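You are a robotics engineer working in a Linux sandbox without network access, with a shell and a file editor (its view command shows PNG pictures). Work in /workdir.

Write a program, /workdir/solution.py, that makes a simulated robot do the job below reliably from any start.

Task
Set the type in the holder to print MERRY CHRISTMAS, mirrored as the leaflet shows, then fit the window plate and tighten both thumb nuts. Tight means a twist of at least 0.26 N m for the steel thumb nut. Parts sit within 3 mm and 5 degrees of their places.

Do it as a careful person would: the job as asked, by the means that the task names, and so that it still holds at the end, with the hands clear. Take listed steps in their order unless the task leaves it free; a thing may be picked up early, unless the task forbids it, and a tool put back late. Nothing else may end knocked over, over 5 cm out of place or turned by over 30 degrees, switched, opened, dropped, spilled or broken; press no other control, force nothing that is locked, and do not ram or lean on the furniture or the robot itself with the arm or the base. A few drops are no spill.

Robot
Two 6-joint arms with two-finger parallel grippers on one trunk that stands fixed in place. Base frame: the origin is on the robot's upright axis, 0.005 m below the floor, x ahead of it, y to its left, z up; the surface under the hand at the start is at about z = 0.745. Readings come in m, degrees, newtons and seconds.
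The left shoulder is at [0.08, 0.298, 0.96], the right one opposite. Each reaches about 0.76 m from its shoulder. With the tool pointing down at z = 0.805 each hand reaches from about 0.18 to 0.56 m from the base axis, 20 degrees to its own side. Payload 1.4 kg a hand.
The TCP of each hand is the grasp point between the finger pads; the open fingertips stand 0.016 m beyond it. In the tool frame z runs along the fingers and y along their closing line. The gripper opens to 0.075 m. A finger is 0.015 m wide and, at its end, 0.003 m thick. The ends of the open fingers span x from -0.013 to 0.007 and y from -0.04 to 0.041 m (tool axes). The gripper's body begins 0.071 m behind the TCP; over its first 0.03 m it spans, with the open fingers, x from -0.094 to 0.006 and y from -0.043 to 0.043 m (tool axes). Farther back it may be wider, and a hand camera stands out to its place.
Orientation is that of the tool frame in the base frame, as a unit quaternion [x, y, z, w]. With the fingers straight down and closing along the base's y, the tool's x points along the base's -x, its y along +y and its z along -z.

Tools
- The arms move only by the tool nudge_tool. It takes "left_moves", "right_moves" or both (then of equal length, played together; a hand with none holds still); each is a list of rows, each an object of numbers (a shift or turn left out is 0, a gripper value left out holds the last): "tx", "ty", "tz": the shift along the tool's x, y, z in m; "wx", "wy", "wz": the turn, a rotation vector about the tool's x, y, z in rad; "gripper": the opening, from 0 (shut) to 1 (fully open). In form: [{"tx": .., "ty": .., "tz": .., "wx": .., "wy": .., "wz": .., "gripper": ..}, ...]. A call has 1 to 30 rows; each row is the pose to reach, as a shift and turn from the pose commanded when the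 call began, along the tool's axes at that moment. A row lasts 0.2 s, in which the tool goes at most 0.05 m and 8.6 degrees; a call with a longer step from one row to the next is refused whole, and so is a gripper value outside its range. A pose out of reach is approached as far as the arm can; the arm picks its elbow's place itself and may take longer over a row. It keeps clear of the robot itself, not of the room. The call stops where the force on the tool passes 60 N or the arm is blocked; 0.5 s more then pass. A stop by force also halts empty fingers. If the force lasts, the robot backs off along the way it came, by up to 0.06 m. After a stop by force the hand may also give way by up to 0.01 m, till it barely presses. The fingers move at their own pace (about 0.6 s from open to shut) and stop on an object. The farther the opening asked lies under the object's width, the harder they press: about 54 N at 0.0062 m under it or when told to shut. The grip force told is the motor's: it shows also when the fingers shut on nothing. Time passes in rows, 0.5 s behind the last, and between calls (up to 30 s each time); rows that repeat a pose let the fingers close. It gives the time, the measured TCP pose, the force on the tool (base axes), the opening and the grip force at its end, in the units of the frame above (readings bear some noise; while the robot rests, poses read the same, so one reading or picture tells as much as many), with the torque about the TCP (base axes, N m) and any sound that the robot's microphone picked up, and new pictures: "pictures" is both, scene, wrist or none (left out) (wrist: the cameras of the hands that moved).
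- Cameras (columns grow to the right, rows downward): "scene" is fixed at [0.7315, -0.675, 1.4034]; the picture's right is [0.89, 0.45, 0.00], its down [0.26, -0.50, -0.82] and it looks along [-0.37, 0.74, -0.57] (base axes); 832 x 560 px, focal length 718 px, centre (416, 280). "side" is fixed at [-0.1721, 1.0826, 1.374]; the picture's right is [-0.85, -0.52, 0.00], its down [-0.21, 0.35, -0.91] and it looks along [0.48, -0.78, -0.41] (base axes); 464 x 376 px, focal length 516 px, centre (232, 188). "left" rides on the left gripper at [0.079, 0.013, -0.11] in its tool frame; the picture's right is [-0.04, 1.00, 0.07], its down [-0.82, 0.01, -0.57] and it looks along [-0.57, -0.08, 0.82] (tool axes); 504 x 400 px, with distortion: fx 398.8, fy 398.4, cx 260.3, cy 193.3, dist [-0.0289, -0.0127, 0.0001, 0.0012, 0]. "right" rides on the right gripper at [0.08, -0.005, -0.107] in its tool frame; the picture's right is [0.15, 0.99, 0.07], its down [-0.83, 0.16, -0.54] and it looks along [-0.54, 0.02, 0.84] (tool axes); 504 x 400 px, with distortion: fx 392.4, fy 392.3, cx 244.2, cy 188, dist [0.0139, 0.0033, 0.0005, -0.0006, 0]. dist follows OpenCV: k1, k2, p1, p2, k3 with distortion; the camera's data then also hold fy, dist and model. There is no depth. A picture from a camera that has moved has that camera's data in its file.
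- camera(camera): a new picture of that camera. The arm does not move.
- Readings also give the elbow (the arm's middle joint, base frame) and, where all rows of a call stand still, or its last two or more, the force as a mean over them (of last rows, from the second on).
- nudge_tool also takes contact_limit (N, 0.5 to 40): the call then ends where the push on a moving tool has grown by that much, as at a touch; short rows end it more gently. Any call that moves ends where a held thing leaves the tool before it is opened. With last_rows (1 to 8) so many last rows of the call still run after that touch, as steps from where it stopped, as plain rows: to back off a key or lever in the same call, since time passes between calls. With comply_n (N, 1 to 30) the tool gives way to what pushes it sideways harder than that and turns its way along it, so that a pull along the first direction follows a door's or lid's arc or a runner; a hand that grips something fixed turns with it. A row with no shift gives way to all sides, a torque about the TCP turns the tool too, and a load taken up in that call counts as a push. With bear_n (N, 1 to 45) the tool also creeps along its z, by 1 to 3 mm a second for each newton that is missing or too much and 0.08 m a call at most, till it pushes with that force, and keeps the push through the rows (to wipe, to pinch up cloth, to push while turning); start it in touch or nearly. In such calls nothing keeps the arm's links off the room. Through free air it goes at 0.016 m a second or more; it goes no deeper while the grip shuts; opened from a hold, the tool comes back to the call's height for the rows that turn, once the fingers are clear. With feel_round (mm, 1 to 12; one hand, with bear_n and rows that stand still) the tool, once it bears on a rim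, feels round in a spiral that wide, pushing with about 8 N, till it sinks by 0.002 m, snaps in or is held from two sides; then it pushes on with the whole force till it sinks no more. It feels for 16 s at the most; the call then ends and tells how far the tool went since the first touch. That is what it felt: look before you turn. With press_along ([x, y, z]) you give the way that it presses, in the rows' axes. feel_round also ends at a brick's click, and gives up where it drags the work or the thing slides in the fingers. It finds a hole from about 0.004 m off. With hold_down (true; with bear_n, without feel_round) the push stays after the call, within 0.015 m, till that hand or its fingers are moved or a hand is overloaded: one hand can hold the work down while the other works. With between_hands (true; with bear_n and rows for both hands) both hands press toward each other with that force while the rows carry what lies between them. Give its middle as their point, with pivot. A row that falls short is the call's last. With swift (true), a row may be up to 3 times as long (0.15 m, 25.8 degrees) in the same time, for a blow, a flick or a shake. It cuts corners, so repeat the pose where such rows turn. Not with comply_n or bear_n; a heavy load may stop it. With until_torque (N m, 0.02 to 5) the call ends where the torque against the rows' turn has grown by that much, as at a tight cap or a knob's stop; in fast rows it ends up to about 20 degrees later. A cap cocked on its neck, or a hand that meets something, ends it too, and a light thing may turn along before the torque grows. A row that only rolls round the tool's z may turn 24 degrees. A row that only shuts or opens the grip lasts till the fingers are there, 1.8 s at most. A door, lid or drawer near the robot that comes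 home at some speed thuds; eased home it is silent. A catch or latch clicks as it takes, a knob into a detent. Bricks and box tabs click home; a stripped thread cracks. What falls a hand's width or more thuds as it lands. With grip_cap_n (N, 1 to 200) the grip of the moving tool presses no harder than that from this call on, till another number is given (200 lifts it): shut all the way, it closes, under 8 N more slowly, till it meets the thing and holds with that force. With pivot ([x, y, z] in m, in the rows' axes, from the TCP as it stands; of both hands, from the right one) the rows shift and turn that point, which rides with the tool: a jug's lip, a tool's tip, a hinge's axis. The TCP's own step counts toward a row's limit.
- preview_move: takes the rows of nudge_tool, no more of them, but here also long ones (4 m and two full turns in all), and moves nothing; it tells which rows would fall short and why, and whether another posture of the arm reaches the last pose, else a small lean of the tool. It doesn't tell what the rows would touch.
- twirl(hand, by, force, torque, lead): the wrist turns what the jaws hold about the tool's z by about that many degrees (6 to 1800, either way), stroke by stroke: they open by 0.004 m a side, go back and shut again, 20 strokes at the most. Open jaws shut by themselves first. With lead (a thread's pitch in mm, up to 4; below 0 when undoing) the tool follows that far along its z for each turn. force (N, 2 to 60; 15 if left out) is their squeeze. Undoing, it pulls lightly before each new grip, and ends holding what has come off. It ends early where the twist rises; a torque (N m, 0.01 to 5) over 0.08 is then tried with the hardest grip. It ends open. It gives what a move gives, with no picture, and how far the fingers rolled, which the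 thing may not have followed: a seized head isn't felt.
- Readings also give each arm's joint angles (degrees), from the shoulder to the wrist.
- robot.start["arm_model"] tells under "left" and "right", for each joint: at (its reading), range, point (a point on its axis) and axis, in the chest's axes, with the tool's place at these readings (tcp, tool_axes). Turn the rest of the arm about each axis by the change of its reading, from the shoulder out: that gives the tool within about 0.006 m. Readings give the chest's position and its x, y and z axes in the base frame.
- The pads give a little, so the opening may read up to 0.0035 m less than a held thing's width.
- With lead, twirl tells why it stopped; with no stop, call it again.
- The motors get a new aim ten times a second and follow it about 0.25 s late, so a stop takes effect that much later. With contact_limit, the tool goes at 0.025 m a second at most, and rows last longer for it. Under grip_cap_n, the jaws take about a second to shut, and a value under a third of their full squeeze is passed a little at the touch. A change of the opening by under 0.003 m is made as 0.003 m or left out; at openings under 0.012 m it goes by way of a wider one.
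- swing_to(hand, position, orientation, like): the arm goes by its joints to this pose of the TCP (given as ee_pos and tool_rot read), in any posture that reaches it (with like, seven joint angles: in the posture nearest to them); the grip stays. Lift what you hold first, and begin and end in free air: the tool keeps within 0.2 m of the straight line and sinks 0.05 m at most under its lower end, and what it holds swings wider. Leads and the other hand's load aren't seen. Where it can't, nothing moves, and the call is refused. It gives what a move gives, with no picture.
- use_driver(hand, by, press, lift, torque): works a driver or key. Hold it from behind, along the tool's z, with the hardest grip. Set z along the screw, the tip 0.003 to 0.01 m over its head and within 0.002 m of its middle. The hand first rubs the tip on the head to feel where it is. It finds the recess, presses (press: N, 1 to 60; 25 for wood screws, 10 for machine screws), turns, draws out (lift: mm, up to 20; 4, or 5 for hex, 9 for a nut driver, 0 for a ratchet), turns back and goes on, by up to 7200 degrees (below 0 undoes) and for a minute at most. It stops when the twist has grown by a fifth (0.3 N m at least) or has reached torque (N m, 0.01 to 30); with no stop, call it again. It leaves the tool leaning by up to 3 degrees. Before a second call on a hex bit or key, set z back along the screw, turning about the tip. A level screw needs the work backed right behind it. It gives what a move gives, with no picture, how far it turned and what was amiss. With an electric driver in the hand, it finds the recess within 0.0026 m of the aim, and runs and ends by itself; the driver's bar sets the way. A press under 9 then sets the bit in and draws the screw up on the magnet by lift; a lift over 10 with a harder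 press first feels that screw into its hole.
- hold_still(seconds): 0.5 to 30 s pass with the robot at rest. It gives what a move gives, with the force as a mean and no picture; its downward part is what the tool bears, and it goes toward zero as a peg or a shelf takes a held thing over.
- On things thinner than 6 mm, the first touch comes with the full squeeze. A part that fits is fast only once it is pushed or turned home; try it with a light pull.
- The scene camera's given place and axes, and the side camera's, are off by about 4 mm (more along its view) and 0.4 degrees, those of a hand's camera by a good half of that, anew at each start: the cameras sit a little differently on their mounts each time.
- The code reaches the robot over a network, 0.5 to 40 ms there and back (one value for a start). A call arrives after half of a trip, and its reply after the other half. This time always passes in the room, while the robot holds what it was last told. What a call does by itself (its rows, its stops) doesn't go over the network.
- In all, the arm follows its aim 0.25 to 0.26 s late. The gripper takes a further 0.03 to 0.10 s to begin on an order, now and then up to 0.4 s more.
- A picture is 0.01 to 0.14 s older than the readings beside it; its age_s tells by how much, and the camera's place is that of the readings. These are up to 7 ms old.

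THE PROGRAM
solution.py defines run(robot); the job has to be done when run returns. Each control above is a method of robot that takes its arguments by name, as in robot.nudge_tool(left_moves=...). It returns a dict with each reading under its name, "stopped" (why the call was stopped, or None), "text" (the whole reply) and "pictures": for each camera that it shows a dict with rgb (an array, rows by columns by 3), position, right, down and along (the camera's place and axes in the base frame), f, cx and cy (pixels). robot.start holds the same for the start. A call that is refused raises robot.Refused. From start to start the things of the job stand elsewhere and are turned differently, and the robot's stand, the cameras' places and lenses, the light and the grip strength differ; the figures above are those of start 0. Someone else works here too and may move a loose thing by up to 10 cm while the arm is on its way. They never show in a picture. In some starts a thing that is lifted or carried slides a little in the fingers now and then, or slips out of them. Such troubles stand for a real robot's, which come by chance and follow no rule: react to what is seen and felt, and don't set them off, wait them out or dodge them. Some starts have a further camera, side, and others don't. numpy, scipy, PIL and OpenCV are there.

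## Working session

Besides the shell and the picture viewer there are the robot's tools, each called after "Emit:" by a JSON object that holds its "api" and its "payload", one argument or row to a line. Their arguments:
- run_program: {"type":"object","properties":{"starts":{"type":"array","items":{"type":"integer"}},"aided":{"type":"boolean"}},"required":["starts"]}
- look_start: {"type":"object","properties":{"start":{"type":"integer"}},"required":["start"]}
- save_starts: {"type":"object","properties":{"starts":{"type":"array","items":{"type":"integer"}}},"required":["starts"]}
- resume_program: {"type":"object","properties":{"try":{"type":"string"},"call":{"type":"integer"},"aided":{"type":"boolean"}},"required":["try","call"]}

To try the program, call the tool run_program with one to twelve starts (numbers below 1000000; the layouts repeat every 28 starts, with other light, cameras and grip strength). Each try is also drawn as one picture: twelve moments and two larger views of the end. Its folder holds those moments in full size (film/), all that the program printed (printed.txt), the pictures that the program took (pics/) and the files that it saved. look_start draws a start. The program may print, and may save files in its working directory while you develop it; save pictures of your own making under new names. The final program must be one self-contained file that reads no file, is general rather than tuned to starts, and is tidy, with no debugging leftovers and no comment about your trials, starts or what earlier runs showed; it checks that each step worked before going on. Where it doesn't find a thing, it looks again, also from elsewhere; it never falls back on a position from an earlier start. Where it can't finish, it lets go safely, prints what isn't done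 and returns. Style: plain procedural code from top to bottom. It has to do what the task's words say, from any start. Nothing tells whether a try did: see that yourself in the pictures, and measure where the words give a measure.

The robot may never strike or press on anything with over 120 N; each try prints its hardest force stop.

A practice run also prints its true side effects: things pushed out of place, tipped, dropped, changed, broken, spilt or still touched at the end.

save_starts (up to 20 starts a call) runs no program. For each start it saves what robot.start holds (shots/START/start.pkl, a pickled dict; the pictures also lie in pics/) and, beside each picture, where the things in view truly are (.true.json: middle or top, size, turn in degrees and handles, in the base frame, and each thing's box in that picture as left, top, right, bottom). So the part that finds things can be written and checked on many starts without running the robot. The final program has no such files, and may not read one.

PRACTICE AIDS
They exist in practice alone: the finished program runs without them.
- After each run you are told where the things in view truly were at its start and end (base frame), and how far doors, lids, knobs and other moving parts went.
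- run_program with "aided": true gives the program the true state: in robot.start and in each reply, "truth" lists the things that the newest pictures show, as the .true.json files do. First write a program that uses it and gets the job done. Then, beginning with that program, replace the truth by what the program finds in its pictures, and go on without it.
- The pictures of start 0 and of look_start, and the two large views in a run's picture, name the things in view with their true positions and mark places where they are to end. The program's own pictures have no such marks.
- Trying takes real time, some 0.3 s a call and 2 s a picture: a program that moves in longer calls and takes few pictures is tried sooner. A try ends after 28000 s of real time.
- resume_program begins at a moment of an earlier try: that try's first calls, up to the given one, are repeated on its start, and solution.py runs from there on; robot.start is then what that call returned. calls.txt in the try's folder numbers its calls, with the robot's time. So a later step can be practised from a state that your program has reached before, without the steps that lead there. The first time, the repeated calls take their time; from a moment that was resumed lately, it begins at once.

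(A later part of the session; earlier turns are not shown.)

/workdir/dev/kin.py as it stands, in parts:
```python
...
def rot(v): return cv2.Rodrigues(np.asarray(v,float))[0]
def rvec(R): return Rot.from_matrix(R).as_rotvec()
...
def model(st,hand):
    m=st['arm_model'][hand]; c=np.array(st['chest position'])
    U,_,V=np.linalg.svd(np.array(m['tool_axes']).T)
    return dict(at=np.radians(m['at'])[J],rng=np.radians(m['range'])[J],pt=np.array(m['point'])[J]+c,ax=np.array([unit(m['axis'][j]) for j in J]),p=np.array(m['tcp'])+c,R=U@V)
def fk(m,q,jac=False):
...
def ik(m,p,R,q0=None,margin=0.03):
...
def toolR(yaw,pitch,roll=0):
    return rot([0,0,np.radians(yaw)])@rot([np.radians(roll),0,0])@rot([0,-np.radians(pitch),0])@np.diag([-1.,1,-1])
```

Emit:
{"api": "run_program", "payload": {
  "starts": [0,5]
}}

```text
start 0: the program ran to its end; ended at 119 s after 134 calls; force stops 0; side effects: none; picture: runs/004_start0/film.png
truly, at the start (base frame, m): wooden type holder middle [0.527, 0.102, 0.771], turned -88.0 degrees; snowflake type block middle [0.42, -0.08, 0.759], turned -87.0 degrees; letter m type block middle [0.528, 0.399, 0.767], turned -105.0 degrees; letter e type block middle [0.695, 0.358, 0.763], turned -103.0 degrees; letter r type block middle [0.44, 0.468, 0.763], turned -25.0 degrees; letter r type block middle [0.518, -0.101, 0.767], turned 28.0 degrees; letter y type block middle [0.417, 0.232, 0.767], turned 169.0 degrees; snowflake type block middle [0.449, 0.024, 0.767], turned -116.0 degrees; letter c type block middle [0.59, -0.167, 0.767], turned -131.0 degrees; letter h type block middle [0.491, -0.065, 0.767], turned -107.0 degrees; letter r type block middle [0.427, 0.077, 0.767], turned 3.0 degrees; letter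 i type block middle [0.362, 0.049, 0.759], turned 135.0 degrees; letter s type block middle [0.321, 0.115, 0.759], turned 134.0 degrees; letter t type block middle [0.383, -0.128, 0.759], turned -110.0 degrees; letter m type block middle [0.357, 0.361, 0.759], turned -171.0 degrees; letter a type block middle [0.678, -0.041, 0.767], turned 6.0 degrees
truly, at the end (base frame, m): wooden type holder middle [0.527, 0.102, 0.771], turned -88.0 degrees; snowflake type block middle [0.42, -0.08, 0.759], turned -87.0 degrees; letter m type block middle [0.528, 0.399, 0.767], turned -105.0 degrees; letter e type block middle [0.695, 0.358, 0.763], turned -103.0 degrees; letter r type block middle [0.44, 0.468, 0.763], turned -25.0 degrees; letter r type block middle [0.518, -0.101, 0.767], turned 28.0 degrees; letter y type block middle [0.417, 0.232, 0.767], turned 169.0 degrees; snowflake type block middle [0.449, 0.024, 0.767], turned -116.0 degrees; letter c type block middle [0.59, -0.167, 0.767], turned -131.0 degrees; letter h type block middle [0.491, -0.065, 0.767], turned -107.0 degrees; letter r type block middle [0.427, 0.077, 0.767], turned 3.0 degrees; letter i type block middle [0.362, 0.049, 0.759], turned 135.0 degrees; letter s type block middle [0.321, 0.115, 0.759], turned 134.0 degrees; letter t type block middle [0.383, -0.128, 0.759], turned -110.0 degrees; letter m type block middle [0.357, 0.361, 0.759], turned -171.0 degrees; letter a type block middle [0.678, -0.041, 0.767], turned 6.0 degrees
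49.242430686950684

start 5: the program ran to its end; ended at 117 s after 134 calls; force stops 0; side effects: none; picture: runs/004_start5/film.png
truly, at the start (base frame, m): wooden type holder middle [0.6, -0.038, 0.766], turned -76.0 degrees; snowflake type block middle [0.61, 0.182, 0.761], turned -76.0 degrees; letter m type block middle [0.439, -0.39, 0.754], turned -60.0 degrees; letter e type block middle [0.567, 0.272, 0.761], turned -81.0 degrees; letter r type block middle [0.457, 0.007, 0.761], turned -160.0 degrees; letter r type block middle [0.414, -0.153, 0.754], turned -21.0 degrees; letter y type block middle [0.473, -0.41, 0.748], turned -180.0 degrees; snowflake type block middle [0.481, 0.215, 0.761], turned 142.0 degrees; letter c type block middle [0.428, 0.28, 0.761], turned -127.0 degrees; letter h type block middle [0.698, -0.264, 0.761], turned -154.0 degrees; letter r type block middle [0.478, 0.315, 0.748], turned -26.0 degrees; letter i type block middle [0.353, -0.181, 0.754], turned -44.0 degrees; letter s type block middle [0.364, 0.12, 0.754], turned 33.0 degrees; letter t type block middle [0.699, -0.317, 0.761], turned 5.0 degrees; letter m type block middle [0.355, -0.023, 0.754], turned 150.0 degrees; letter a type block middle [0.512, -0.087, 0.761], turned -132.0 degrees
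truly, at the end (base frame, m): wooden type holder middle [0.6, -0.038, 0.766], turned -76.0 degrees; snowflake type block middle [0.61, 0.182, 0.761], turned -76.0 degrees; letter m type block middle [0.439, -0.39, 0.754], turned -60.0 degrees; letter e type block middle [0.567, 0.272, 0.761], turned -81.0 degrees; letter r type block middle [0.457, 0.007, 0.761], turned -160.0 degrees; letter r type block middle [0.414, -0.153, 0.754], turned -21.0 degrees; letter y type block middle [0.473, -0.41, 0.748], turned -180.0 degrees; snowflake type block middle [0.481, 0.215, 0.761], turned 142.0 degrees; letter c type block middle [0.428, 0.28, 0.761], turned -127.0 degrees; letter h type block middle [0.698, -0.264, 0.761], turned -154.0 degrees; letter r type block middle [0.478, 0.315, 0.748], turned -26.0 degrees; letter i type block middle [0.353, -0.181, 0.754], turned -44.0 degrees; letter s type block middle [0.364, 0.12, 0.754], turned 33.0 degrees; letter t type block middle [0.699, -0.317, 0.761], turned 5.0 degrees; letter m type block middle [0.355, -0.023, 0.754], turned 150.0 degrees; letter a type block middle [0.512, -0.087, 0.761], turned -132.0 degrees
48.56560492515564
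```

```bash
cd /workdir; cat > dev/plot.py <<'EOF'
import cv2,numpy as np
COL=[(200,0,0),(0,0,220),(0,150,0),(150,0,150),(0,150,200),(0,0,0)]
def panel(series,title='',W=600,H=250,line=True):
    im=np.full((H,W,3),255,np.uint8)
    S=[(np.arange(len(s)),np.asarray(s)) if not isinstance(s,tuple) else (np.asarray(s[0]),np.asarray(s[1])) for s in series]
    x0=min(s[0].min() for s in S);x1=max(s[0].max() for s in S);y0=min(s[1].min() for s in S);y1=max(s[1].max() for s in S)+1e-9
    fy=lambda y:H-15-(y-y0)/(y1-y0)*(H-35)
    if y0<0<y1: cv2.line(im,(0,int(fy(0))),(W,int(fy(0))),(200,200,200))
    for k,(x,y) in enumerate(S):
        P=np.c_[10+(x-x0)/(x1-x0+1e-12)*(W-20),fy(y)].astype(np.int32)
        if line: cv2.polylines(im,[P],False,COL[k%6],1,cv2.LINE_AA)
        for p in P: cv2.circle(im,tuple(map(int,p)),1 if line else 2,COL[k%6],-1)
    cv2.putText(im,f'{title} y[{y0:.3g},{y1:.3g}] x[{x0:.3g},{x1:.3g}]',(5,13),0,0.45,(0,0,0),1,cv2.LINE_AA)
    cv2.rectangle(im,(0,0),(W-1,H-1),(0,0,0))
    return im
def grid(ims,cols):
    H=max(i.shape[0] for i in ims);W=max(i.shape[1] for i in ims);rows=(len(ims)+cols-1)//cols
    M=np.zeros((rows*H,cols*W,3),np.uint8)
    for k,i in enumerate(ims):
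        if i.ndim==2:i=cv2.cvtColor(i,cv2.COLOR_GRAY2BGR)
        M[k//cols*H:k//cols*H+i.shape[0],k%cols*W:k%cols*W+i.shape[1]]=i
    return M
EOF
cat > dev/t2.py <<'EOF'
import sys;sys.path.insert(0,'dev')
from kin import *;from plot import *
import pickle
np.set_printoptions(precision=2,suppress=True,linewidth=150)
P=[]
for s in (0,5):
    am,ch,log=pickle.load(open(f'runs/004_start{s}/log.pkl','rb'))
    qc=np.degrees([l['qc'] for l in log]);q=np.array([l['left_joint angles'] for l in log])[:,J]
    n=len(log)//2
    for k in range(0,n if s==0 else 6): print(log[k]['tag'],log[k]['clock'],'%.2f'%(qc[k]-qc[0])[0],q[k]-qc[0],log[k]['left_wrist_force'])
    base=np.r_[[qc[0]]*n,[qc[n]]*n]
    P+=[panel([(qc-base)[:,j],(q-base)[:,j]],f's{s} j{j}') for j in range(6)]
cv2.imwrite('v/a.png',grid(P,3))
EOF
python3 dev/t2.py
```

```text
swing 1.1 0.00 [-0.02 -0.04  1.31  2.6  -0.84  0.94] [-7.3, 2.0, -2.3]
hold 2.1 0.00 [-0.02 -0.04  0.71  0.7  -0.84  0.64] [-2.5, -0.2, -1.0]
hold 3.2 0.00 [-0.02 -0.04  0.71  0.7  -0.84  0.54] [-2.8, 0.6, -0.7]
hold 4.7 0.00 [-0.02 -0.04  0.71  0.7  -0.84  0.54] [-2.3, 0.5, -1.0]
hold 9.2 0.00 [-0.02 -0.04  0.71  0.7  -0.84  0.54] [-2.5, 0.2, -1.6]
stair 9.9 0.25 [-0.02 -0.04  0.71  0.7  -0.84  0.64] [-5.1, 1.9, -1.5]
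stair 10.7 0.50 [ 0.08 -0.04  0.71  0.7  -0.44  0.64] [-7.1, 2.2, -1.3]
stair 11.4 0.75 [ 0.28 -0.04  0.71  0.7  -0.24  0.64] [-5.4, 2.6, -1.4]
stair 12.1 1.00 [ 0.48 -0.04  0.61  0.7  -0.14  0.64] [-6.7, 2.2, -1.2]
stair 12.8 1.25 [ 0.98 -0.04  0.11  0.7   0.36  0.74] [-8.3, 3.1, -1.9]
stair 13.6 1.50 [ 0.98 -0.04  0.11  0.7   0.56  0.74] [-9.0, 3.0, -0.6]
stair 14.3 1.75 [ 1.38  0.36 -0.29  0.9   0.76  1.04] [-9.2, 4.4, -1.7]
stair 15.0 2.00 [ 1.48  0.66 -0.69  1.2   1.06  1.14] [-9.6, 2.9, -1.0]
stair 15.8 2.25 [ 1.88  0.86 -0.89  1.4   1.36  1.44] [-8.7, 3.9, -1.4]
stair 16.5 2.50 [ 2.08  0.96 -0.89  1.5   1.46  1.54] [-7.7, 2.9, -0.9]
stair 17.2 2.25 [ 2.08  0.96 -0.89  1.5   1.46  1.54] [-8.5, 3.5, -0.9]
stair 18.0 2.00 [ 1.98  0.96 -0.99  1.6   1.36  1.54] [-7.1, 2.5, -1.8]
stair 18.7 1.75 [ 1.88  0.96 -0.99  1.6   1.36  1.54] [-7.2, 2.4, -1.2]
stair 19.4 1.50 [ 1.78  0.86 -0.89  1.5   1.36  1.54] [-3.3, 0.6, 0.9]
stair 20.1 1.25 [ 1.68  0.86 -0.99  1.5   1.36  1.54] [-4.3, 1.1, -0.6]
stair 20.9 1.00 [ 1.38  0.86 -0.89  1.5   1.26  1.54] [-1.3, -0.9, -0.7]
stair 21.6 0.75 [ 1.18  0.86 -0.89  1.5   1.26  1.44] [-2.2, -0.5, -0.7]
stair 22.3 0.50 [ 0.98  0.86 -0.89  1.1   1.26  1.24] [1.9, -0.4, -0.3]
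stair 23.1 0.25 [ 0.58  0.86 -0.89  1.1   1.16  1.04] [2.9, -1.1, 0.5]
stair 23.8 0.00 [ 0.28  0.86 -0.89  0.9   0.76  0.84] [5.3, -1.4, 0.4]
stair 24.5 -0.25 [ 0.08  0.86 -0.89  0.8   0.66  0.74] [6.2, -2.2, 1.2]
stair 25.3 -0.50 [-0.02  0.76 -0.09  0.1   0.56  0.64] [7.9, -3.3, 1.0]
stair 26.0 -0.75 [-0.22  0.76 -0.09  0.    0.26  0.04] [8.5, -3.1, 1.1]
stair 26.7 -1.00 [-0.62  0.76  0.01 -0.3  -0.24 -0.06] [9.2, -3.9, 0.4]
stair 27.5 -1.25 [-0.72  0.76  0.01 -0.4  -0.34 -0.16] [8.7, -4.3, 0.1]
stair 28.2 -1.50 [-1.02  0.26  0.71 -0.8  -0.54 -0.36] [9.5, -2.8, 0.5]
stair 28.9 -1.75 [-1.32  0.16  0.71 -1.   -0.64 -0.66] [8.6, -3.3, -0.3]
stair 29.6 -2.00 [-1.42 -0.34  1.41 -1.4  -0.94 -1.06] [8.7, -1.9, 0.2]
stair 30.4 -2.25 [-1.72 -0.44  1.41 -1.6  -1.14 -1.26] [9.9, -3.1, 0.1]
stair 31.1 -2.50 [-1.92 -0.64  1.61 -1.8  -1.24 -1.46] [8.7, -3.2, 0.6]
stair 31.8 -2.25 [-1.92 -0.54  1.61 -1.8  -1.24 -1.46] [9.5, -2.5, 1.3]
stair 32.6 -2.00 [-1.92 -0.54  1.51 -1.8  -1.34 -1.46] [5.6, -1.9, -0.1]
stair 33.3 -1.75 [-1.72 -0.54  1.51 -1.8  -1.34 -1.46] [5.4, -2.0, 0.1]
stair 34.0 -1.50 [-1.62 -0.54  1.51 -1.8  -1.24 -1.46] [3.3, -1.8, -1.2]
stair 34.8 -1.25 [-1.62 -0.54  1.51 -1.8  -1.24 -1.46] [4.3, -0.1, -1.1]
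stair 35.5 -1.00 [-1.22 -0.54  1.51 -1.8  -1.14 -1.36] [1.9, 0.9, -1.0]
stair 36.2 -0.75 [-1.12 -0.54  1.51 -1.8  -1.14 -1.36] [2.3, 1.2, -0.7]
stair 37.0 -0.50 [-0.92 -0.54  1.51 -1.1  -1.14 -1.16] [-4.8, 1.9, -2.1]
stair 37.7 -0.25 [-0.62 -0.54  1.41 -0.8  -1.04 -0.96] [-6.6, 3.2, -2.7]
stair 38.4 0.00 [-0.42 -0.54  1.41 -0.8  -1.04 -0.76] [-3.9, 1.4, -0.5]
fine 39.1 0.04 [-0.42 -0.44  1.11 -0.6  -1.04 -0.66] [-7.9, 2.5, -0.7]
fine 39.9 0.08 [-0.42 -0.44  1.11 -0.5  -1.04 -0.66] [-6.7, 2.0, -1.5]
fine 40.6 0.12 [-0.42 -0.44  1.11 -0.5  -1.04 -0.66] [-6.6, 2.6, -1.7]
fine 41.3 0.16 [-0.32 -0.44  1.11 -0.5  -1.04 -0.66] [-7.8, 3.2, -2.0]
fine 42.1 0.20 [-0.12 -0.44  0.51 -0.1  -0.64 -0.56] [-8.1, 3.2, -1.7]
fine 42.8 0.24 [-0.12 -0.44  0.51 -0.1  -0.54 -0.56] [-7.9, 2.6, -0.9]
fine 43.5 0.28 [-0.02 -0.44  0.51 -0.1  -0.54 -0.46] [-7.3, 2.9, -0.4]
fine 44.3 0.32 [-0.02 -0.44  0.51 -0.1  -0.54 -0.46] [-6.0, 3.1, -1.9]
fine 45.0 0.36 [-0.02 -0.44  0.51 -0.1  -0.54 -0.46] [-6.6, 1.8, -1.0]
fine 45.7 0.40 [ 0.08 -0.44  0.51 -0.1  -0.54 -0.36] [-5.6, 2.2, -1.1]
fine 46.5 0.44 [ 0.08 -0.44  0.51 -0.1  -0.54 -0.36] [-5.5, 2.2, -1.4]
fine 47.2 0.48 [ 0.08 -0.44  0.51 -0.1  -0.54 -0.36] [-5.3, 2.8, -1.0]
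fine 47.9 0.52 [ 0.08 -0.44  0.51 -0.1  -0.54 -0.36] [-6.0, 2.2, -0.3]
fine 48.6 0.56 [ 0.08 -0.44  0.51 -0.1  -0.54 -0.36] [-5.8, 2.3, -0.6]
fine 49.4 0.60 [ 0.08 -0.44  0.51 -0.1  -0.54 -0.36] [-4.6, 2.3, -1.1]
fine 50.1 0.64 [ 0.28 -0.24 -0.19  0.4  -0.24 -0.26] [-9.2, 4.1, -2.0]
fine 50.8 0.68 [ 0.38 -0.24 -0.19  0.7  -0.14 -0.26] [-9.1, 3.5, -2.1]
fine 51.6 0.72 [ 0.48 -0.24 -0.19  0.7  -0.14 -0.16] [-8.5, 2.8, -1.2]
fine 52.3 0.76 [ 0.48 -0.24 -0.19  0.7  -0.14 -0.16] [-8.7, 2.7, -1.9]
fine 53.0 0.80 [ 0.48 -0.24 -0.19  0.7  -0.14 -0.16] [-9.1, 2.6, -1.5]
dither 56.2 0.00 [ 0.08 -0.04 -0.19  0.5  -0.04  0.14] [-2.1, 1.0, 0.1]
dither 59.3 0.00 [ 0.18  0.06 -0.29  0.1   0.26  0.14] [0.5, 1.0, 0.1]
swing 0.9 0.00 [ 0.09 -0.08 -0.69  3.35 -0.23  1.85] [2.1, -0.1, 1.4]
hold 1.9 0.00 [ 0.09 -0.08 -0.69  1.25 -0.13  0.85] [1.3, -1.1, 0.5]
hold 2.9 0.00 [ 0.09 -0.08 -0.69  1.25 -0.13  0.85] [1.5, -0.8, 1.4]
hold 4.4 0.00 [ 0.09 -0.08 -0.69  1.25 -0.13  0.85] [1.0, -0.1, 1.5]
hold 8.9 0.00 [ 0.09 -0.08 -0.69  1.25 -0.13  0.85] [0.1, -1.0, 0.9]
stair 9.6 0.25 [ 0.19 -0.08 -0.69  1.15 -0.13  0.85] [2.0, -0.2, 0.8]
```

View /workdir/v/a.png

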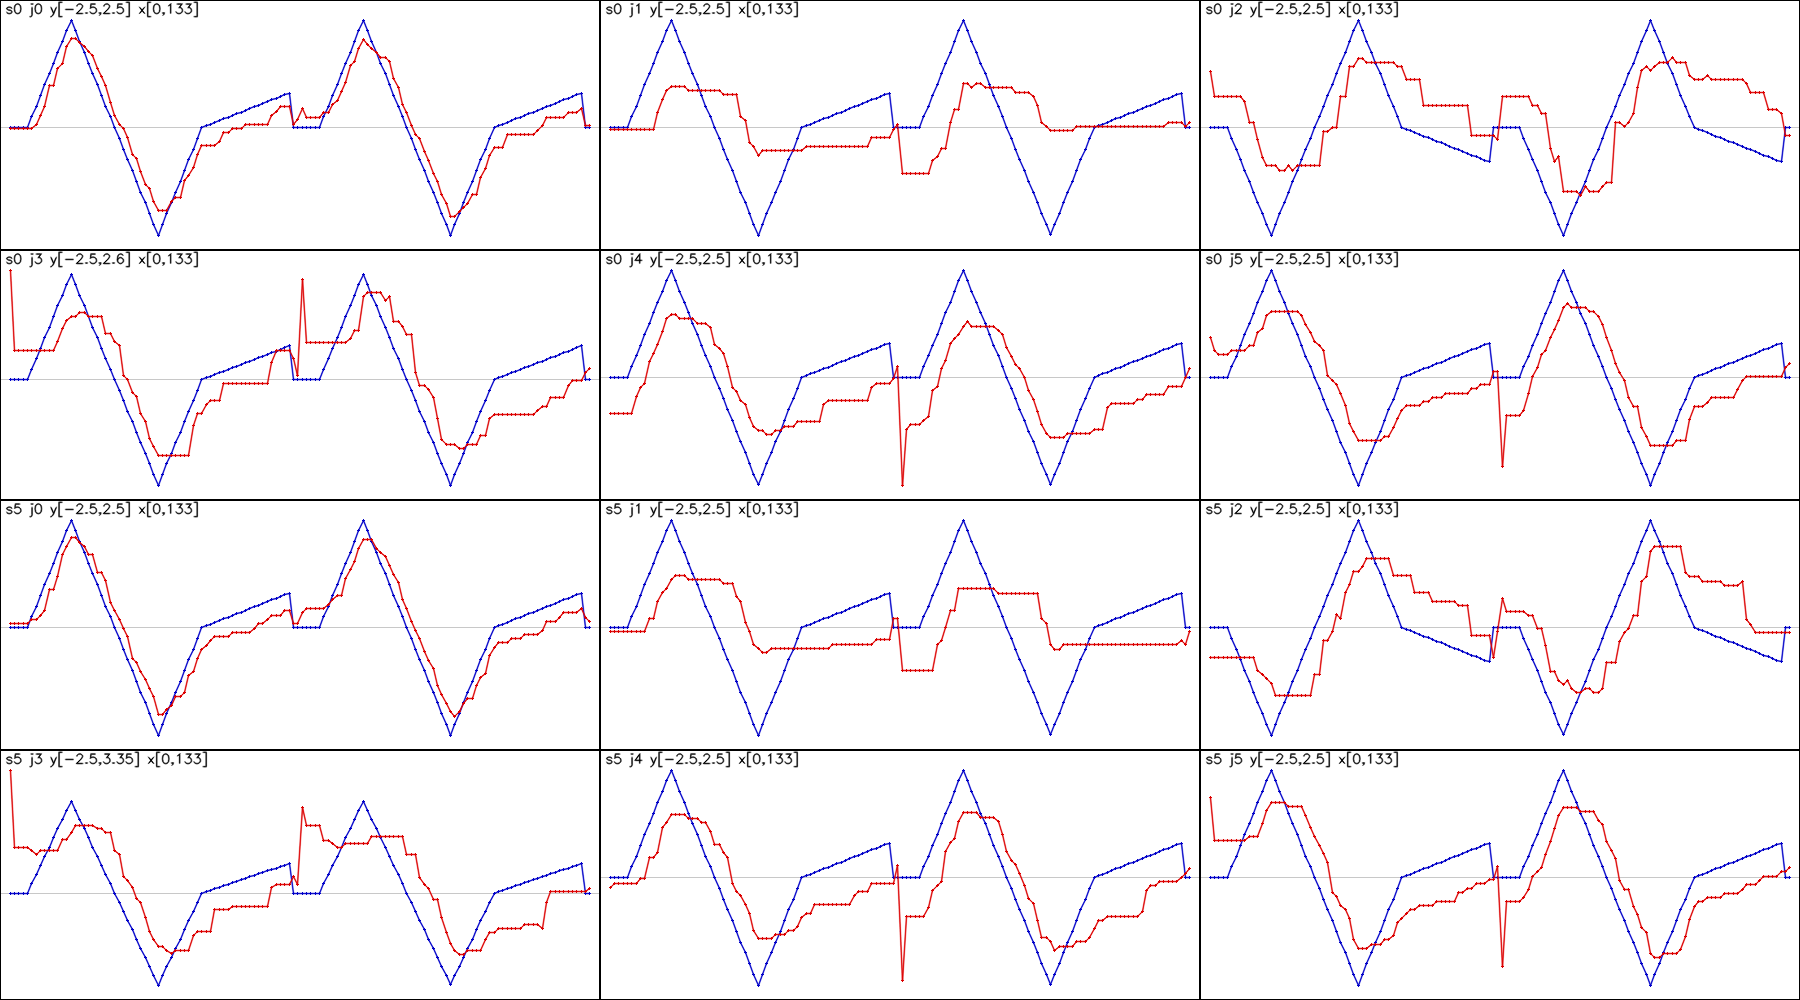

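Emit:
{"api": "save_starts", "payload": {
  "starts": [28,49,52,1005]
}}

```text
shots/28: start.pkl, pics/000_scene.true.json, pics/000_right.true.json, pics/000_left.true.json, pics/000_side.true.json
shots/49: start.pkl, pics/000_scene.true.json, pics/000_right.true.json, pics/000_left.true.json, pics/000_side.true.json
shots/52: start.pkl, pics/000_scene.true.json, pics/000_right.true.json, pics/000_left.true.json, pics/000_side.true.json
shots/1005: start.pkl, pics/000_scene.true.json, pics/000_right.true.json, pics/000_left.true.json, pics/000_side.true.json
```

```bash
cd /workdir; cat > dev/tr.py <<'EOF'
import json,glob,numpy as np
def things(s):
    T=json.load(open(f'/workdir/shots/{s}/pics/000_scene.true.json'))['things']
    for t in T: t['ch']=t['name'].split()[1].upper() if 'letter' in t['name'] else '*' if 'snow' in t['name'] else 'holder'
    return T
EOF
python3 -c "
import sys;sys.path.insert(0,'dev')
from tr import *
for a,b in((0,28),(21,49),(24,52),(25,1005)):
    A,B=things(a),things(b)
    print(a,b,A[0]['size'],B[0]['size'])
    print('  ',[(x['ch'],(1000*(np.array(y['centre'])-x['centre'])).round().astype(int).tolist(),int(y['yaw']-x['yaw']),y['tilt']-x['tilt']) for x,y in zip(A,B)][:9])
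for s in range(28):
    r=sorted([(round(np.hypot(t['centre'][0]-.06,abs(t['centre'][1])-.3),3).item(),t['ch'],t['tilt']) for t in things(s)[1:]])
    h=things(s)[0]['centre']
    print(s,'holder r %.3f'%np.hypot(h[0]-.06,abs(h[1])-.3),r[0],r[-3:])
"
cat dev/kin.py > solution.py; cat >> solution.py <<'EOF'
import time,pickle
def run(robot):
    st=robot.start; h='left'; m=model(st,h); log=[]
    cmd={}
    def rec(r,tag):
        log.append(dict(tag=tag,qc=cmd['q'].copy(),**{k:v for k,v in r.items() if k not in('pictures','text','truth')}))
        cmd['m']=np.radians(r[h+'_joint angles'])[J]
    def goq(qs,tag):
        p0,R0=fk(m,cmd['q']);rows=[]
        for q in qs:
            p,R=fk(m,q);d=R0.T@(p-p0);w=rvec(R0.T@R)
            rows.append(dict(zip(('tx','ty','tz','wx','wy','wz'),map(float,np.r_[d,w]))))
        r=robot.nudge_tool(**{h+'_moves':rows});cmd['q']=qs[-1].copy();rec(r,tag);return r
    t=time.time()
    p,R=[0.5,0.15,0.85],toolR(0,25)
    cmd['q']=ik(m,np.array(p),R);q0=cmd['q'].copy()
    rec(robot.swing_to(hand=h,position=p,orientation=list(Rot.from_matrix(R).as_quat())),'swing')
    rec(robot.hold_still(seconds=.5),'hold')
    A=[(0.4,1.4),(1.4,3.4),(1.0,2.6),(0.7,2.7),(0.7,2.7),(0.7,2.7)]
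    for j in range(6):
        for n in (1,2):
            for a in np.linspace(*A[j],9):
                for s in (1,1,-1,-1):
                    e=np.eye(6)[j]*np.radians(a*s);b=cmd['m']
                    goq([b+e]*n+[b],(j,n,a*s))
    print(time.time()-t)
    pickle.dump((st['arm_model'],st['chest position'],log),open('log.pkl','wb'))
    def line(p,R,n):
        p0,R0=fk(m,cmd['q']);q=cmd['q'];qs=[]
        for k in range(1,n+1):
            q=ik(m,p0+(np.array(p)-p0)*k/n,R0@rot(rvec(R0.T@R)*k/n),q);qs.append(q)
        r=goq(qs,'line');print(r['left_ee_pos'],r['left_wrist_force'],r['stopped'])
        robot.camera(camera='left')
    robot.nudge_tool(left_moves=[dict(gripper=0)])
    R=toolR(-30,15)
    line([0.525,0.265,0.85],R,10);line([0.525,0.265,0.782],R,10)
    for y in (0.24,0.23,0.22,0.21): line([0.525,y,0.782],R,4)
    if abs(log[-1]['left_ee_pos'][1]-0.21)<0.012: line([0.525,0.165,0.782],R,8)
    line([0.525,0.25,0.85],R,4)
EOF
```

```text
0 28 [0.251, 0.081, 0.037] [0.251, 0.081, 0.037]
   [('holder', [0, 0, 0], 0, 0), ('*', [0, 0, 0], 0, 0), ('M', [0, 0, 0], 0, 0), ('E', [4, -2, -1], -4, -7), ('R', [0, 0, 0], 0, 1), ('R', [0, 0, 0], 0, 0), ('Y', [0, 0, 0], 0, 0), ('*', [0, 0, 0], 0, 0), ('C', [0, 0, 0], 0, 0)]
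21 49 [0.257, 0.083, 0.038] [0.257, 0.083, 0.038]
   [('holder', [0, 0, 0], 0, 0), ('*', [0, 0, 0], 0, 0), ('M', [0, 0, 0], 0, 0), ('E', [0, 0, 0], 0, 0), ('R', [0, 0, 0], 0, 0), ('R', [1, -10, 0], -1, 0), ('Y', [0, 0, 0], 0, 0), ('*', [0, -1, 0], 0, 0), ('C', [0, 0, 0], 0, 0)]
24 52 [0.274, 0.089, 0.04] [0.274, 0.089, 0.04]
   [('holder', [0, 0, 0], 0, 0), ('*', [0, 0, 0], 0, 0), ('M', [0, 0, 0], 0, 0), ('E', [0, 0, 0], 0, 0), ('R', [-4, -2, 0], -5, 0), ('R', [1, 10, 0], -1, 0), ('Y', [0, 0, 0], 0, 0), ('*', [0, 0, 0], 0, 0), ('C', [0, 0, 0], 0, 0)]
25 1005 [0.25, 0.081, 0.037] [0.25, 0.081, 0.037]
   [('holder', [0, 0, 0], 0, 0), ('*', [0, 0, 0], 0, 0), ('M', [0, 0, 0], 0, 0), ('E', [0, 0, 0], 0, 0), ('R', [0, 0, 0], 0, 0), ('R', [0, 0, 0], 0, 0), ('Y', [0, 0, 0], 0, 0), ('*', [-3, -17, 0], 7, 0), ('C', [0, 0, 0], 0, 0)]
0 holder r 0.507 (0.303, 'M', 0) [(0.546, 'C', 0), (0.638, 'E', 28), (0.67, 'A', 0)]
1 holder r 0.551 (0.311, 'S', 0) [(0.53, 'I', 0), (0.555, 'M', 0), (0.648, 'R', 0)]
2 holder r 0.525 (0.253, 'M', 0) [(0.528, 'R', 0), (0.61, 'R', 0), (0.653, 'E', 90)]
3 holder r 0.539 (0.24, 'M', 0) [(0.464, 'C', 0), (0.573, 'T', 0), (0.603, 'A', 0)]
4 holder r 0.507 (0.232, 'Y', 0) [(0.53, 'E', 0), (0.557, 'C', 0), (0.674, 'A', 0)]
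5 holder r 0.600 (0.316, 'I', 0) [(0.563, '*', 0), (0.639, 'H', 0), (0.639, 'T', 0)]
6 holder r 0.533 (0.229, 'Y', 0) [(0.518, 'E', 0), (0.537, 'R', 0), (0.549, 'H', 0)]
7 holder r 0.483 (0.239, 'Y', 0) [(0.472, 'A', 0), (0.474, 'E', 0), (0.552, 'H', 0)]
8 holder r 0.559 (0.237, 'M', 0) [(0.515, 'A', 0), (0.592, 'E', 0), (0.627, 'C', 0)]
9 holder r 0.556 (0.258, 'R', 0) [(0.54, 'Y', 0), (0.605, 'R', 0), (0.677, 'E', 0)]
10 holder r 0.500 (0.216, 'S', 0) [(0.522, 'E', 0), (0.531, 'H', 0), (0.56, 'M', 0)]
11 holder r 0.527 (0.292, 'Y', 0) [(0.45, 'M', 0), (0.477, 'C', 0), (0.529, 'T', 0)]
12 holder r 0.515 (0.196, 'M', 0) [(0.51, 'T', 0), (0.578, 'S', 0), (0.702, 'R', 0)]
13 holder r 0.498 (0.303, '*', 0) [(0.47, 'I', 0), (0.492, 'A', 0), (0.656, 'T', 0)]
14 holder r 0.495 (0.2, 'M', 0) [(0.449, 'H', 0), (0.461, '*', 0), (0.579, 'A', 0)]
15 holder r 0.440 (0.16, 'M', 0) [(0.559, '*', 0), (0.594, 'E', 99), (0.599, 'A', 0)]
16 holder r 0.507 (0.226, '*', 0) [(0.547, 'A', 0), (0.581, 'H', 0), (0.584, 'R', 0)]
17 holder r 0.577 (0.234, 'R', 0) [(0.501, 'R', 0), (0.519, 'A', 0), (0.638, 'R', 0)]
18 holder r 0.603 (0.291, 'Y', 0) [(0.672, 'M', 0), (0.686, 'T', 0), (0.69, 'A', 0)]
19 holder r 0.537 (0.229, 'R', 0) [(0.463, '*', 0), (0.477, 'M', 0), (0.553, 'E', 0)]
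20 holder r 0.527 (0.329, 'I', 0) [(0.61, 'M', 0), (0.646, 'E', 0), (0.706, 'A', 0)]
21 holder r 0.564 (0.282, '*', 0) [(0.498, 'C', 0), (0.511, 'M', 0), (0.679, 'Y', 0)]
22 holder r 0.524 (0.311, 'I', 0) [(0.573, 'R', 0), (0.58, '*', 0), (0.61, 'C', 0)]
23 holder r 0.512 (0.223, 'S', 0) [(0.491, 'M', 0), (0.544, '*', 0), (0.566, 'A', 0)]
24 holder r 0.546 (0.3, 'Y', 0) [(0.543, '*', 0), (0.561, 'E', 0), (0.715, '*', 0)]
25 holder r 0.425 (0.176, 'Y', 0) [(0.501, 'H', 0), (0.619, '*', 0), (0.637, 'E', 0)]
26 holder r 0.533 (0.259, 'M', 0) [(0.557, 'R', 0), (0.614, 'E', 0), (0.662, 'I', 0)]
27 holder r 0.527 (0.264, 'I', 0) [(0.502, 'H', 0), (0.532, 'T', 0), (0.535, 'M', 0)]
```

Emit:
{"api": "run_program", "payload": {
  "starts": [0]
}}

```text
start 0: the program ran to its end; ended at 464 s after 451 calls; force stops 0; side effects: ty s is still touched; picture: runs/006_start0/film.png
truly, at the start (base frame, m): wooden type holder middle [0.527, 0.102, 0.771], turned -88.0 degrees; snowflake type block middle [0.42, -0.08, 0.759], turned -87.0 degrees; letter m type block middle [0.528, 0.399, 0.767], turned -105.0 degrees; letter e type block middle [0.695, 0.358, 0.763], turned -103.0 degrees; letter r type block middle [0.44, 0.468, 0.763], turned -25.0 degrees; letter r type block middle [0.518, -0.101, 0.767], turned 28.0 degrees; letter y type block middle [0.417, 0.232, 0.767], turned 169.0 degrees; snowflake type block middle [0.449, 0.024, 0.767], turned -116.0 degrees; letter c type block middle [0.59, -0.167, 0.767], turned -131.0 degrees; letter h type block middle [0.491, -0.065, 0.767], turned -107.0 degrees; letter r type block middle [0.427, 0.077, 0.767], turned 3.0 degrees; letter i type block middle [0.362, 0.049, 0.759], turned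 135.0 degrees; letter s type block middle [0.321, 0.115, 0.759], turned 134.0 degrees; letter t type block middle [0.383, -0.128, 0.759], turned -110.0 degrees; letter m type block middle [0.357, 0.361, 0.759], turned -171.0 degrees; letter a type block middle [0.678, -0.041, 0.767], turned 6.0 degrees
truly, at the end (base frame, m): wooden type holder middle [0.529, 0.049, 0.771], turned -88.0 degrees; snowflake type block middle [0.42, -0.08, 0.759], turned -87.0 degrees; letter m type block middle [0.528, 0.399, 0.767], turned -105.0 degrees; letter e type block middle [0.695, 0.358, 0.763], turned -103.0 degrees; letter r type block middle [0.44, 0.468, 0.763], turned -25.0 degrees; letter r type block middle [0.518, -0.101, 0.767], turned 28.0 degrees; letter y type block middle [0.417, 0.232, 0.767], turned 169.0 degrees; snowflake type block middle [0.449, 0.024, 0.767], turned -116.0 degrees; letter c type block middle [0.59, -0.167, 0.767], turned -131.0 degrees; letter h type block middle [0.49, -0.086, 0.767], turned -112.0 degrees; letter r type block middle [0.427, 0.077, 0.767], turned 3.0 degrees; letter i type block middle [0.362, 0.049, 0.759], turned 135.0 degrees; letter s type block middle [0.321, 0.115, 0.759], turned 134.0 degrees; letter t type block middle [0.383, -0.128, 0.759], turned -110.0 degrees; letter m type block middle [0.357, 0.361, 0.759], turned -171.0 degrees; letter a type block middle [0.678, -0.041, 0.767], turned 6.0 degrees
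234.0732548236847
[0.5284, 0.2639, 0.8577] [-10.2, 0.4, -1.2] None
[0.5286, 0.2638, 0.7949] [-0.1, -0.6, 2.7] None
[0.527, 0.2415, 0.7926] [-2.8, 0.6, 2.6] None
[0.5262, 0.2368, 0.7925] [-6.4, 1.9, 3.3] None
[0.5259, 0.2276, 0.793] [-10.6, 3.2, 3.3] None
[0.5282, 0.2197, 0.7935] [-10.8, 3.9, 2.9] None
[0.5305, 0.1709, 0.7934] [-10.9, 4.1, 2.1] None
[0.5228, 0.2503, 0.8318] [0.0, 0.7, -3.7] None
```

```bash
cd /workdir; cat > dev/t3.py <<'EOF'
import sys;sys.path.insert(0,'dev')
from kin import *;from plot import *
import pickle
np.set_printoptions(precision=2,suppress=True,linewidth=150)
am,ch,log=pickle.load(open(f'runs/006_start0/log.pkl','rb'))
m=model({'arm_model':am,'chest position':ch},'left')
Q=[];res=[]
for l in log:
    q=np.radians(l['left_joint angles'])[J];p,R,Jm,_=fk(m,q,True)
    e=np.r_[l['left_ee_pos']-p,rvec(Rot.from_quat(l['left_tool_rot']).as_matrix()@R.T)]
    res.append(e*1000);Q.append(np.degrees(q))
Q=np.array(Q);print(np.mean(res,0),np.std(res,0))
X=np.array([l['left_ee_pos'] for l in log])*1000
P=[];P2=[]
for j in range(6):
    S=[];S2=[]
    for n in (1,2):
        k=np.array([i for i,l in enumerate(log) if l['tag'][:2]==(j,n)])
        S.append(([log[i]['tag'][2] for i in k],Q[k,j]-Q[k-1,j]))
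        S2.append(([log[i]['tag'][2] for i in k],np.linalg.norm(X[k]-X[k-1],axis=1)))
        print(j,n,np.abs(Q[k]-Q[k-1]).max(0))
    P.append(panel(S,f'j{j}',line=False));P2.append(panel(S2,f'j{j} mm',line=False))
cv2.imwrite('v/a.png',grid(P+P2,3))
EOF
python3 dev/t3.py; python3 -c "
import cv2;a=cv2.imread('runs/006_start0/film.png');print(a.shape);cv2.imwrite('v/b.jpg',a)"
```

```text
[ 0.04  0.01 -0.14 -0.13  0.34  0.1 ] [0.22 0.25 0.21 1.01 1.06 1.05]
0 1 [0.4 0.1 0.1 0.  0.1 0.1]
0 2 [0.6 0.  0.  0.  0.1 0. ]
1 1 [0.1 0.7 0.1 0.1 0.  0. ]
1 2 [0.2 1.6 0.2 0.1 0.1 0. ]
2 1 [0.1 0.1 0.7 0.1 0.1 0.1]
2 2 [0.1 0.2 1.5 0.5 0.1 0.1]
3 1 [0.1 0.  0.2 0.9 0.1 0.1]
3 2 [0.1 0.1 0.1 1.2 0.1 0.1]
4 1 [0.1 0.  0.  0.6 0.7 0.1]
4 2 [0.1 0.  0.  0.1 1.  0.1]
5 1 [0.1 0.  0.  0.  0.1 0.7]
5 2 [0.1 0.  0.  0.  0.  1.3]
(1000, 1280, 3)
```

View /workdir/v/a.png

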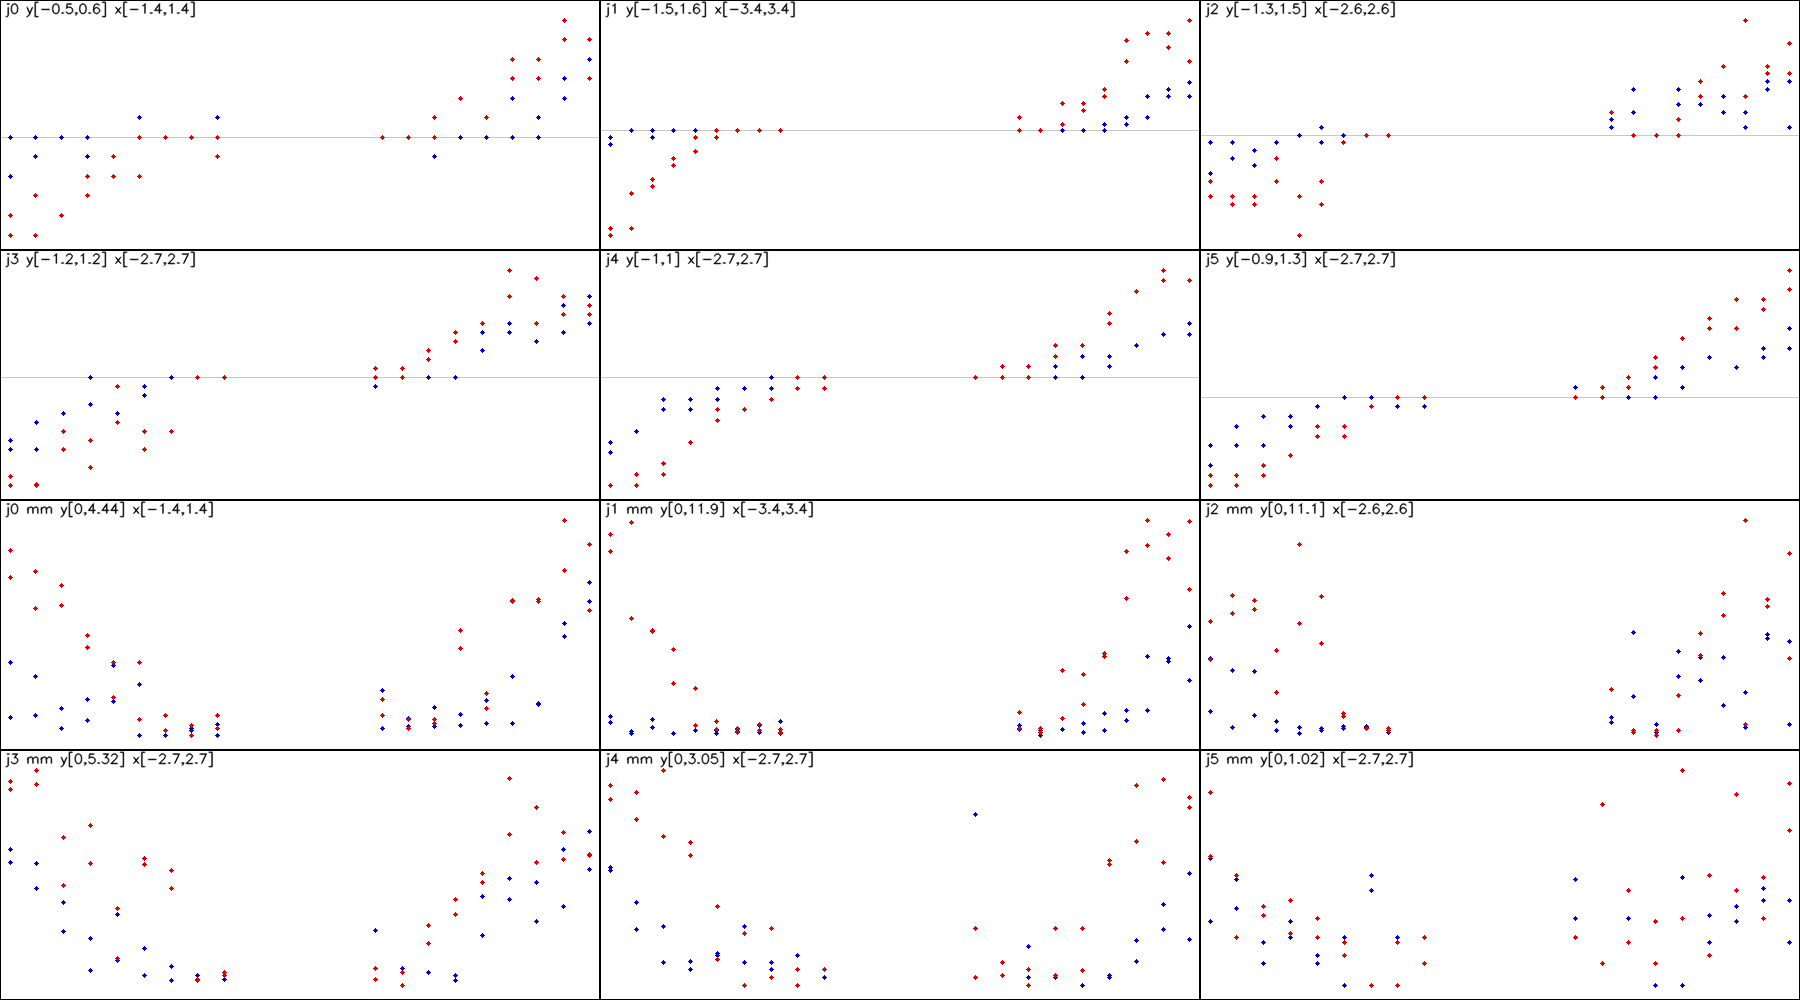

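View /workdir/v/b.jpg

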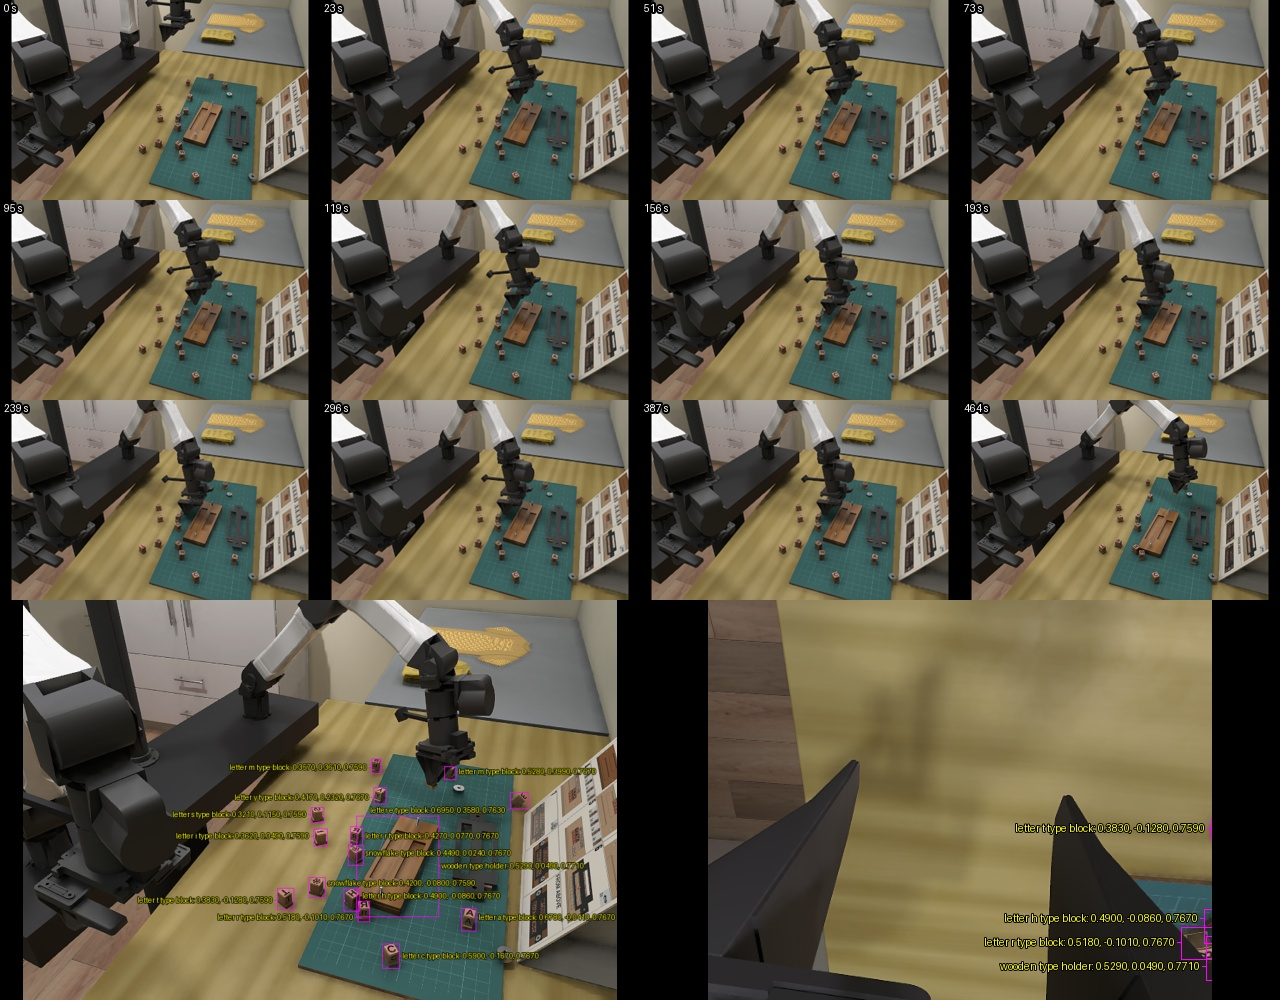

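```bash
cd /workdir; cat dev/kin.py > solution.py; cat >> solution.py <<'EOF'
import time,pickle
def run(robot):
    st=robot.start; M={h:model(st,h) for h in('left','right')}; log=[]
    cmd={};rng=np.random.default_rng(int(abs(st['left_ee_pos'][1])*1e4))
    def goq(h,qs,grip=None,pic=None):
        m=M[h];p0,R0=fk(m,cmd[h]);rows=[]
        for q in qs:
            p,R=fk(m,q);d=R0.T@(p-p0);w=rvec(R0.T@R)
            rows.append(dict(zip(('tx','ty','tz','wx','wy','wz'),map(float,np.r_[d,w]))))
            if grip is not None: rows[-1]['gripper']=grip
        r=robot.nudge_tool(**{h+'_moves':rows},**({'pictures':pic} if pic else {}));cmd[h]=qs[-1].copy()
        if r['stopped']: print(r['stopped'])
        return r
    def shot(h,tag,grip=None,pic='wrist'):
        r=goq(h,[cmd[h]]*2,grip,pic)
        d=dict(h=h,tag=tag,qc=cmd[h].copy(),**{k:v for k,v in r.items() if k not in('pictures','text','truth')})
        d['pictures']={k:dict(c,rgb=cv2.imencode('.png',c['rgb'])[1]) for k,c in r['pictures'].items()}
        log.append(d)
    def line(h,p,R,grip=None):
        m=M[h];q0=cmd[h];q1=ik(m,np.array(p),R,margin=0.1)
        if q1 is None: return False
        n=int(np.abs(q1-q0).sum()/0.12)+2
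        qs=[q0+(q1-q0)*k/n for k in range(1,n+1)]
        if min(fk(m,q)[0][2] for q in qs)<0.83: return False
        for k in range(0,n,15): goq(h,qs[k:k+15],grip)
        return True
    def park(h):
        s=1 if h=='left' else -1
        p,R=[0.22,0.52*s,1.02],toolR(50*s,0)
        cmd[h]=ik(M[h],np.array(p),R)
        robot.swing_to(hand=h,position=p,orientation=list(Rot.from_matrix(R).as_quat()))
    t=time.time()
    park('left');park('right');shot('left','park',pic='both')
    for h,s in(('left',1),('right',-1)):
        for az,r,z,yaw,pitch in[(a,0.22,0.96,0,-15) for a in(35,0,-35,-60)]+[(a,0.40,0.95,0,-5) for a in(-45,-25,-5,15)]+[(a,0.53,0.93,0,15) for a in(15,0,-15,-30)]:
            a=np.radians(az*s)
            if line(h,[0.06+r*np.cos(a),0.3*s+r*np.sin(a),z],toolR(az*s+yaw,pitch),0): shot(h,'survey')
            else: print('skip',h,az,r)
        k=0
        while k<28:
            p=[rng.uniform(0.40,0.62),s*rng.uniform(-0.08,0.3),rng.uniform(0.845,0.9)]
            az=np.degrees(np.arctan2(p[1]-0.3*s,p[0]-0.06))
            if line(h,p,toolR(az+rng.uniform(-110,110),rng.uniform(-25,40),rng.uniform(-8,8)),[0,0.5,1,0.3][k%4]): shot(h,'random');k+=1
        line(h,[0.4,0.3*s,0.98],toolR(0,0));park(h)
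    print(time.time()-t)
    pickle.dump((st['arm_model'],st['chest position'],log),open('log.pkl','wb'))
EOF
```

```text
(no output)
```

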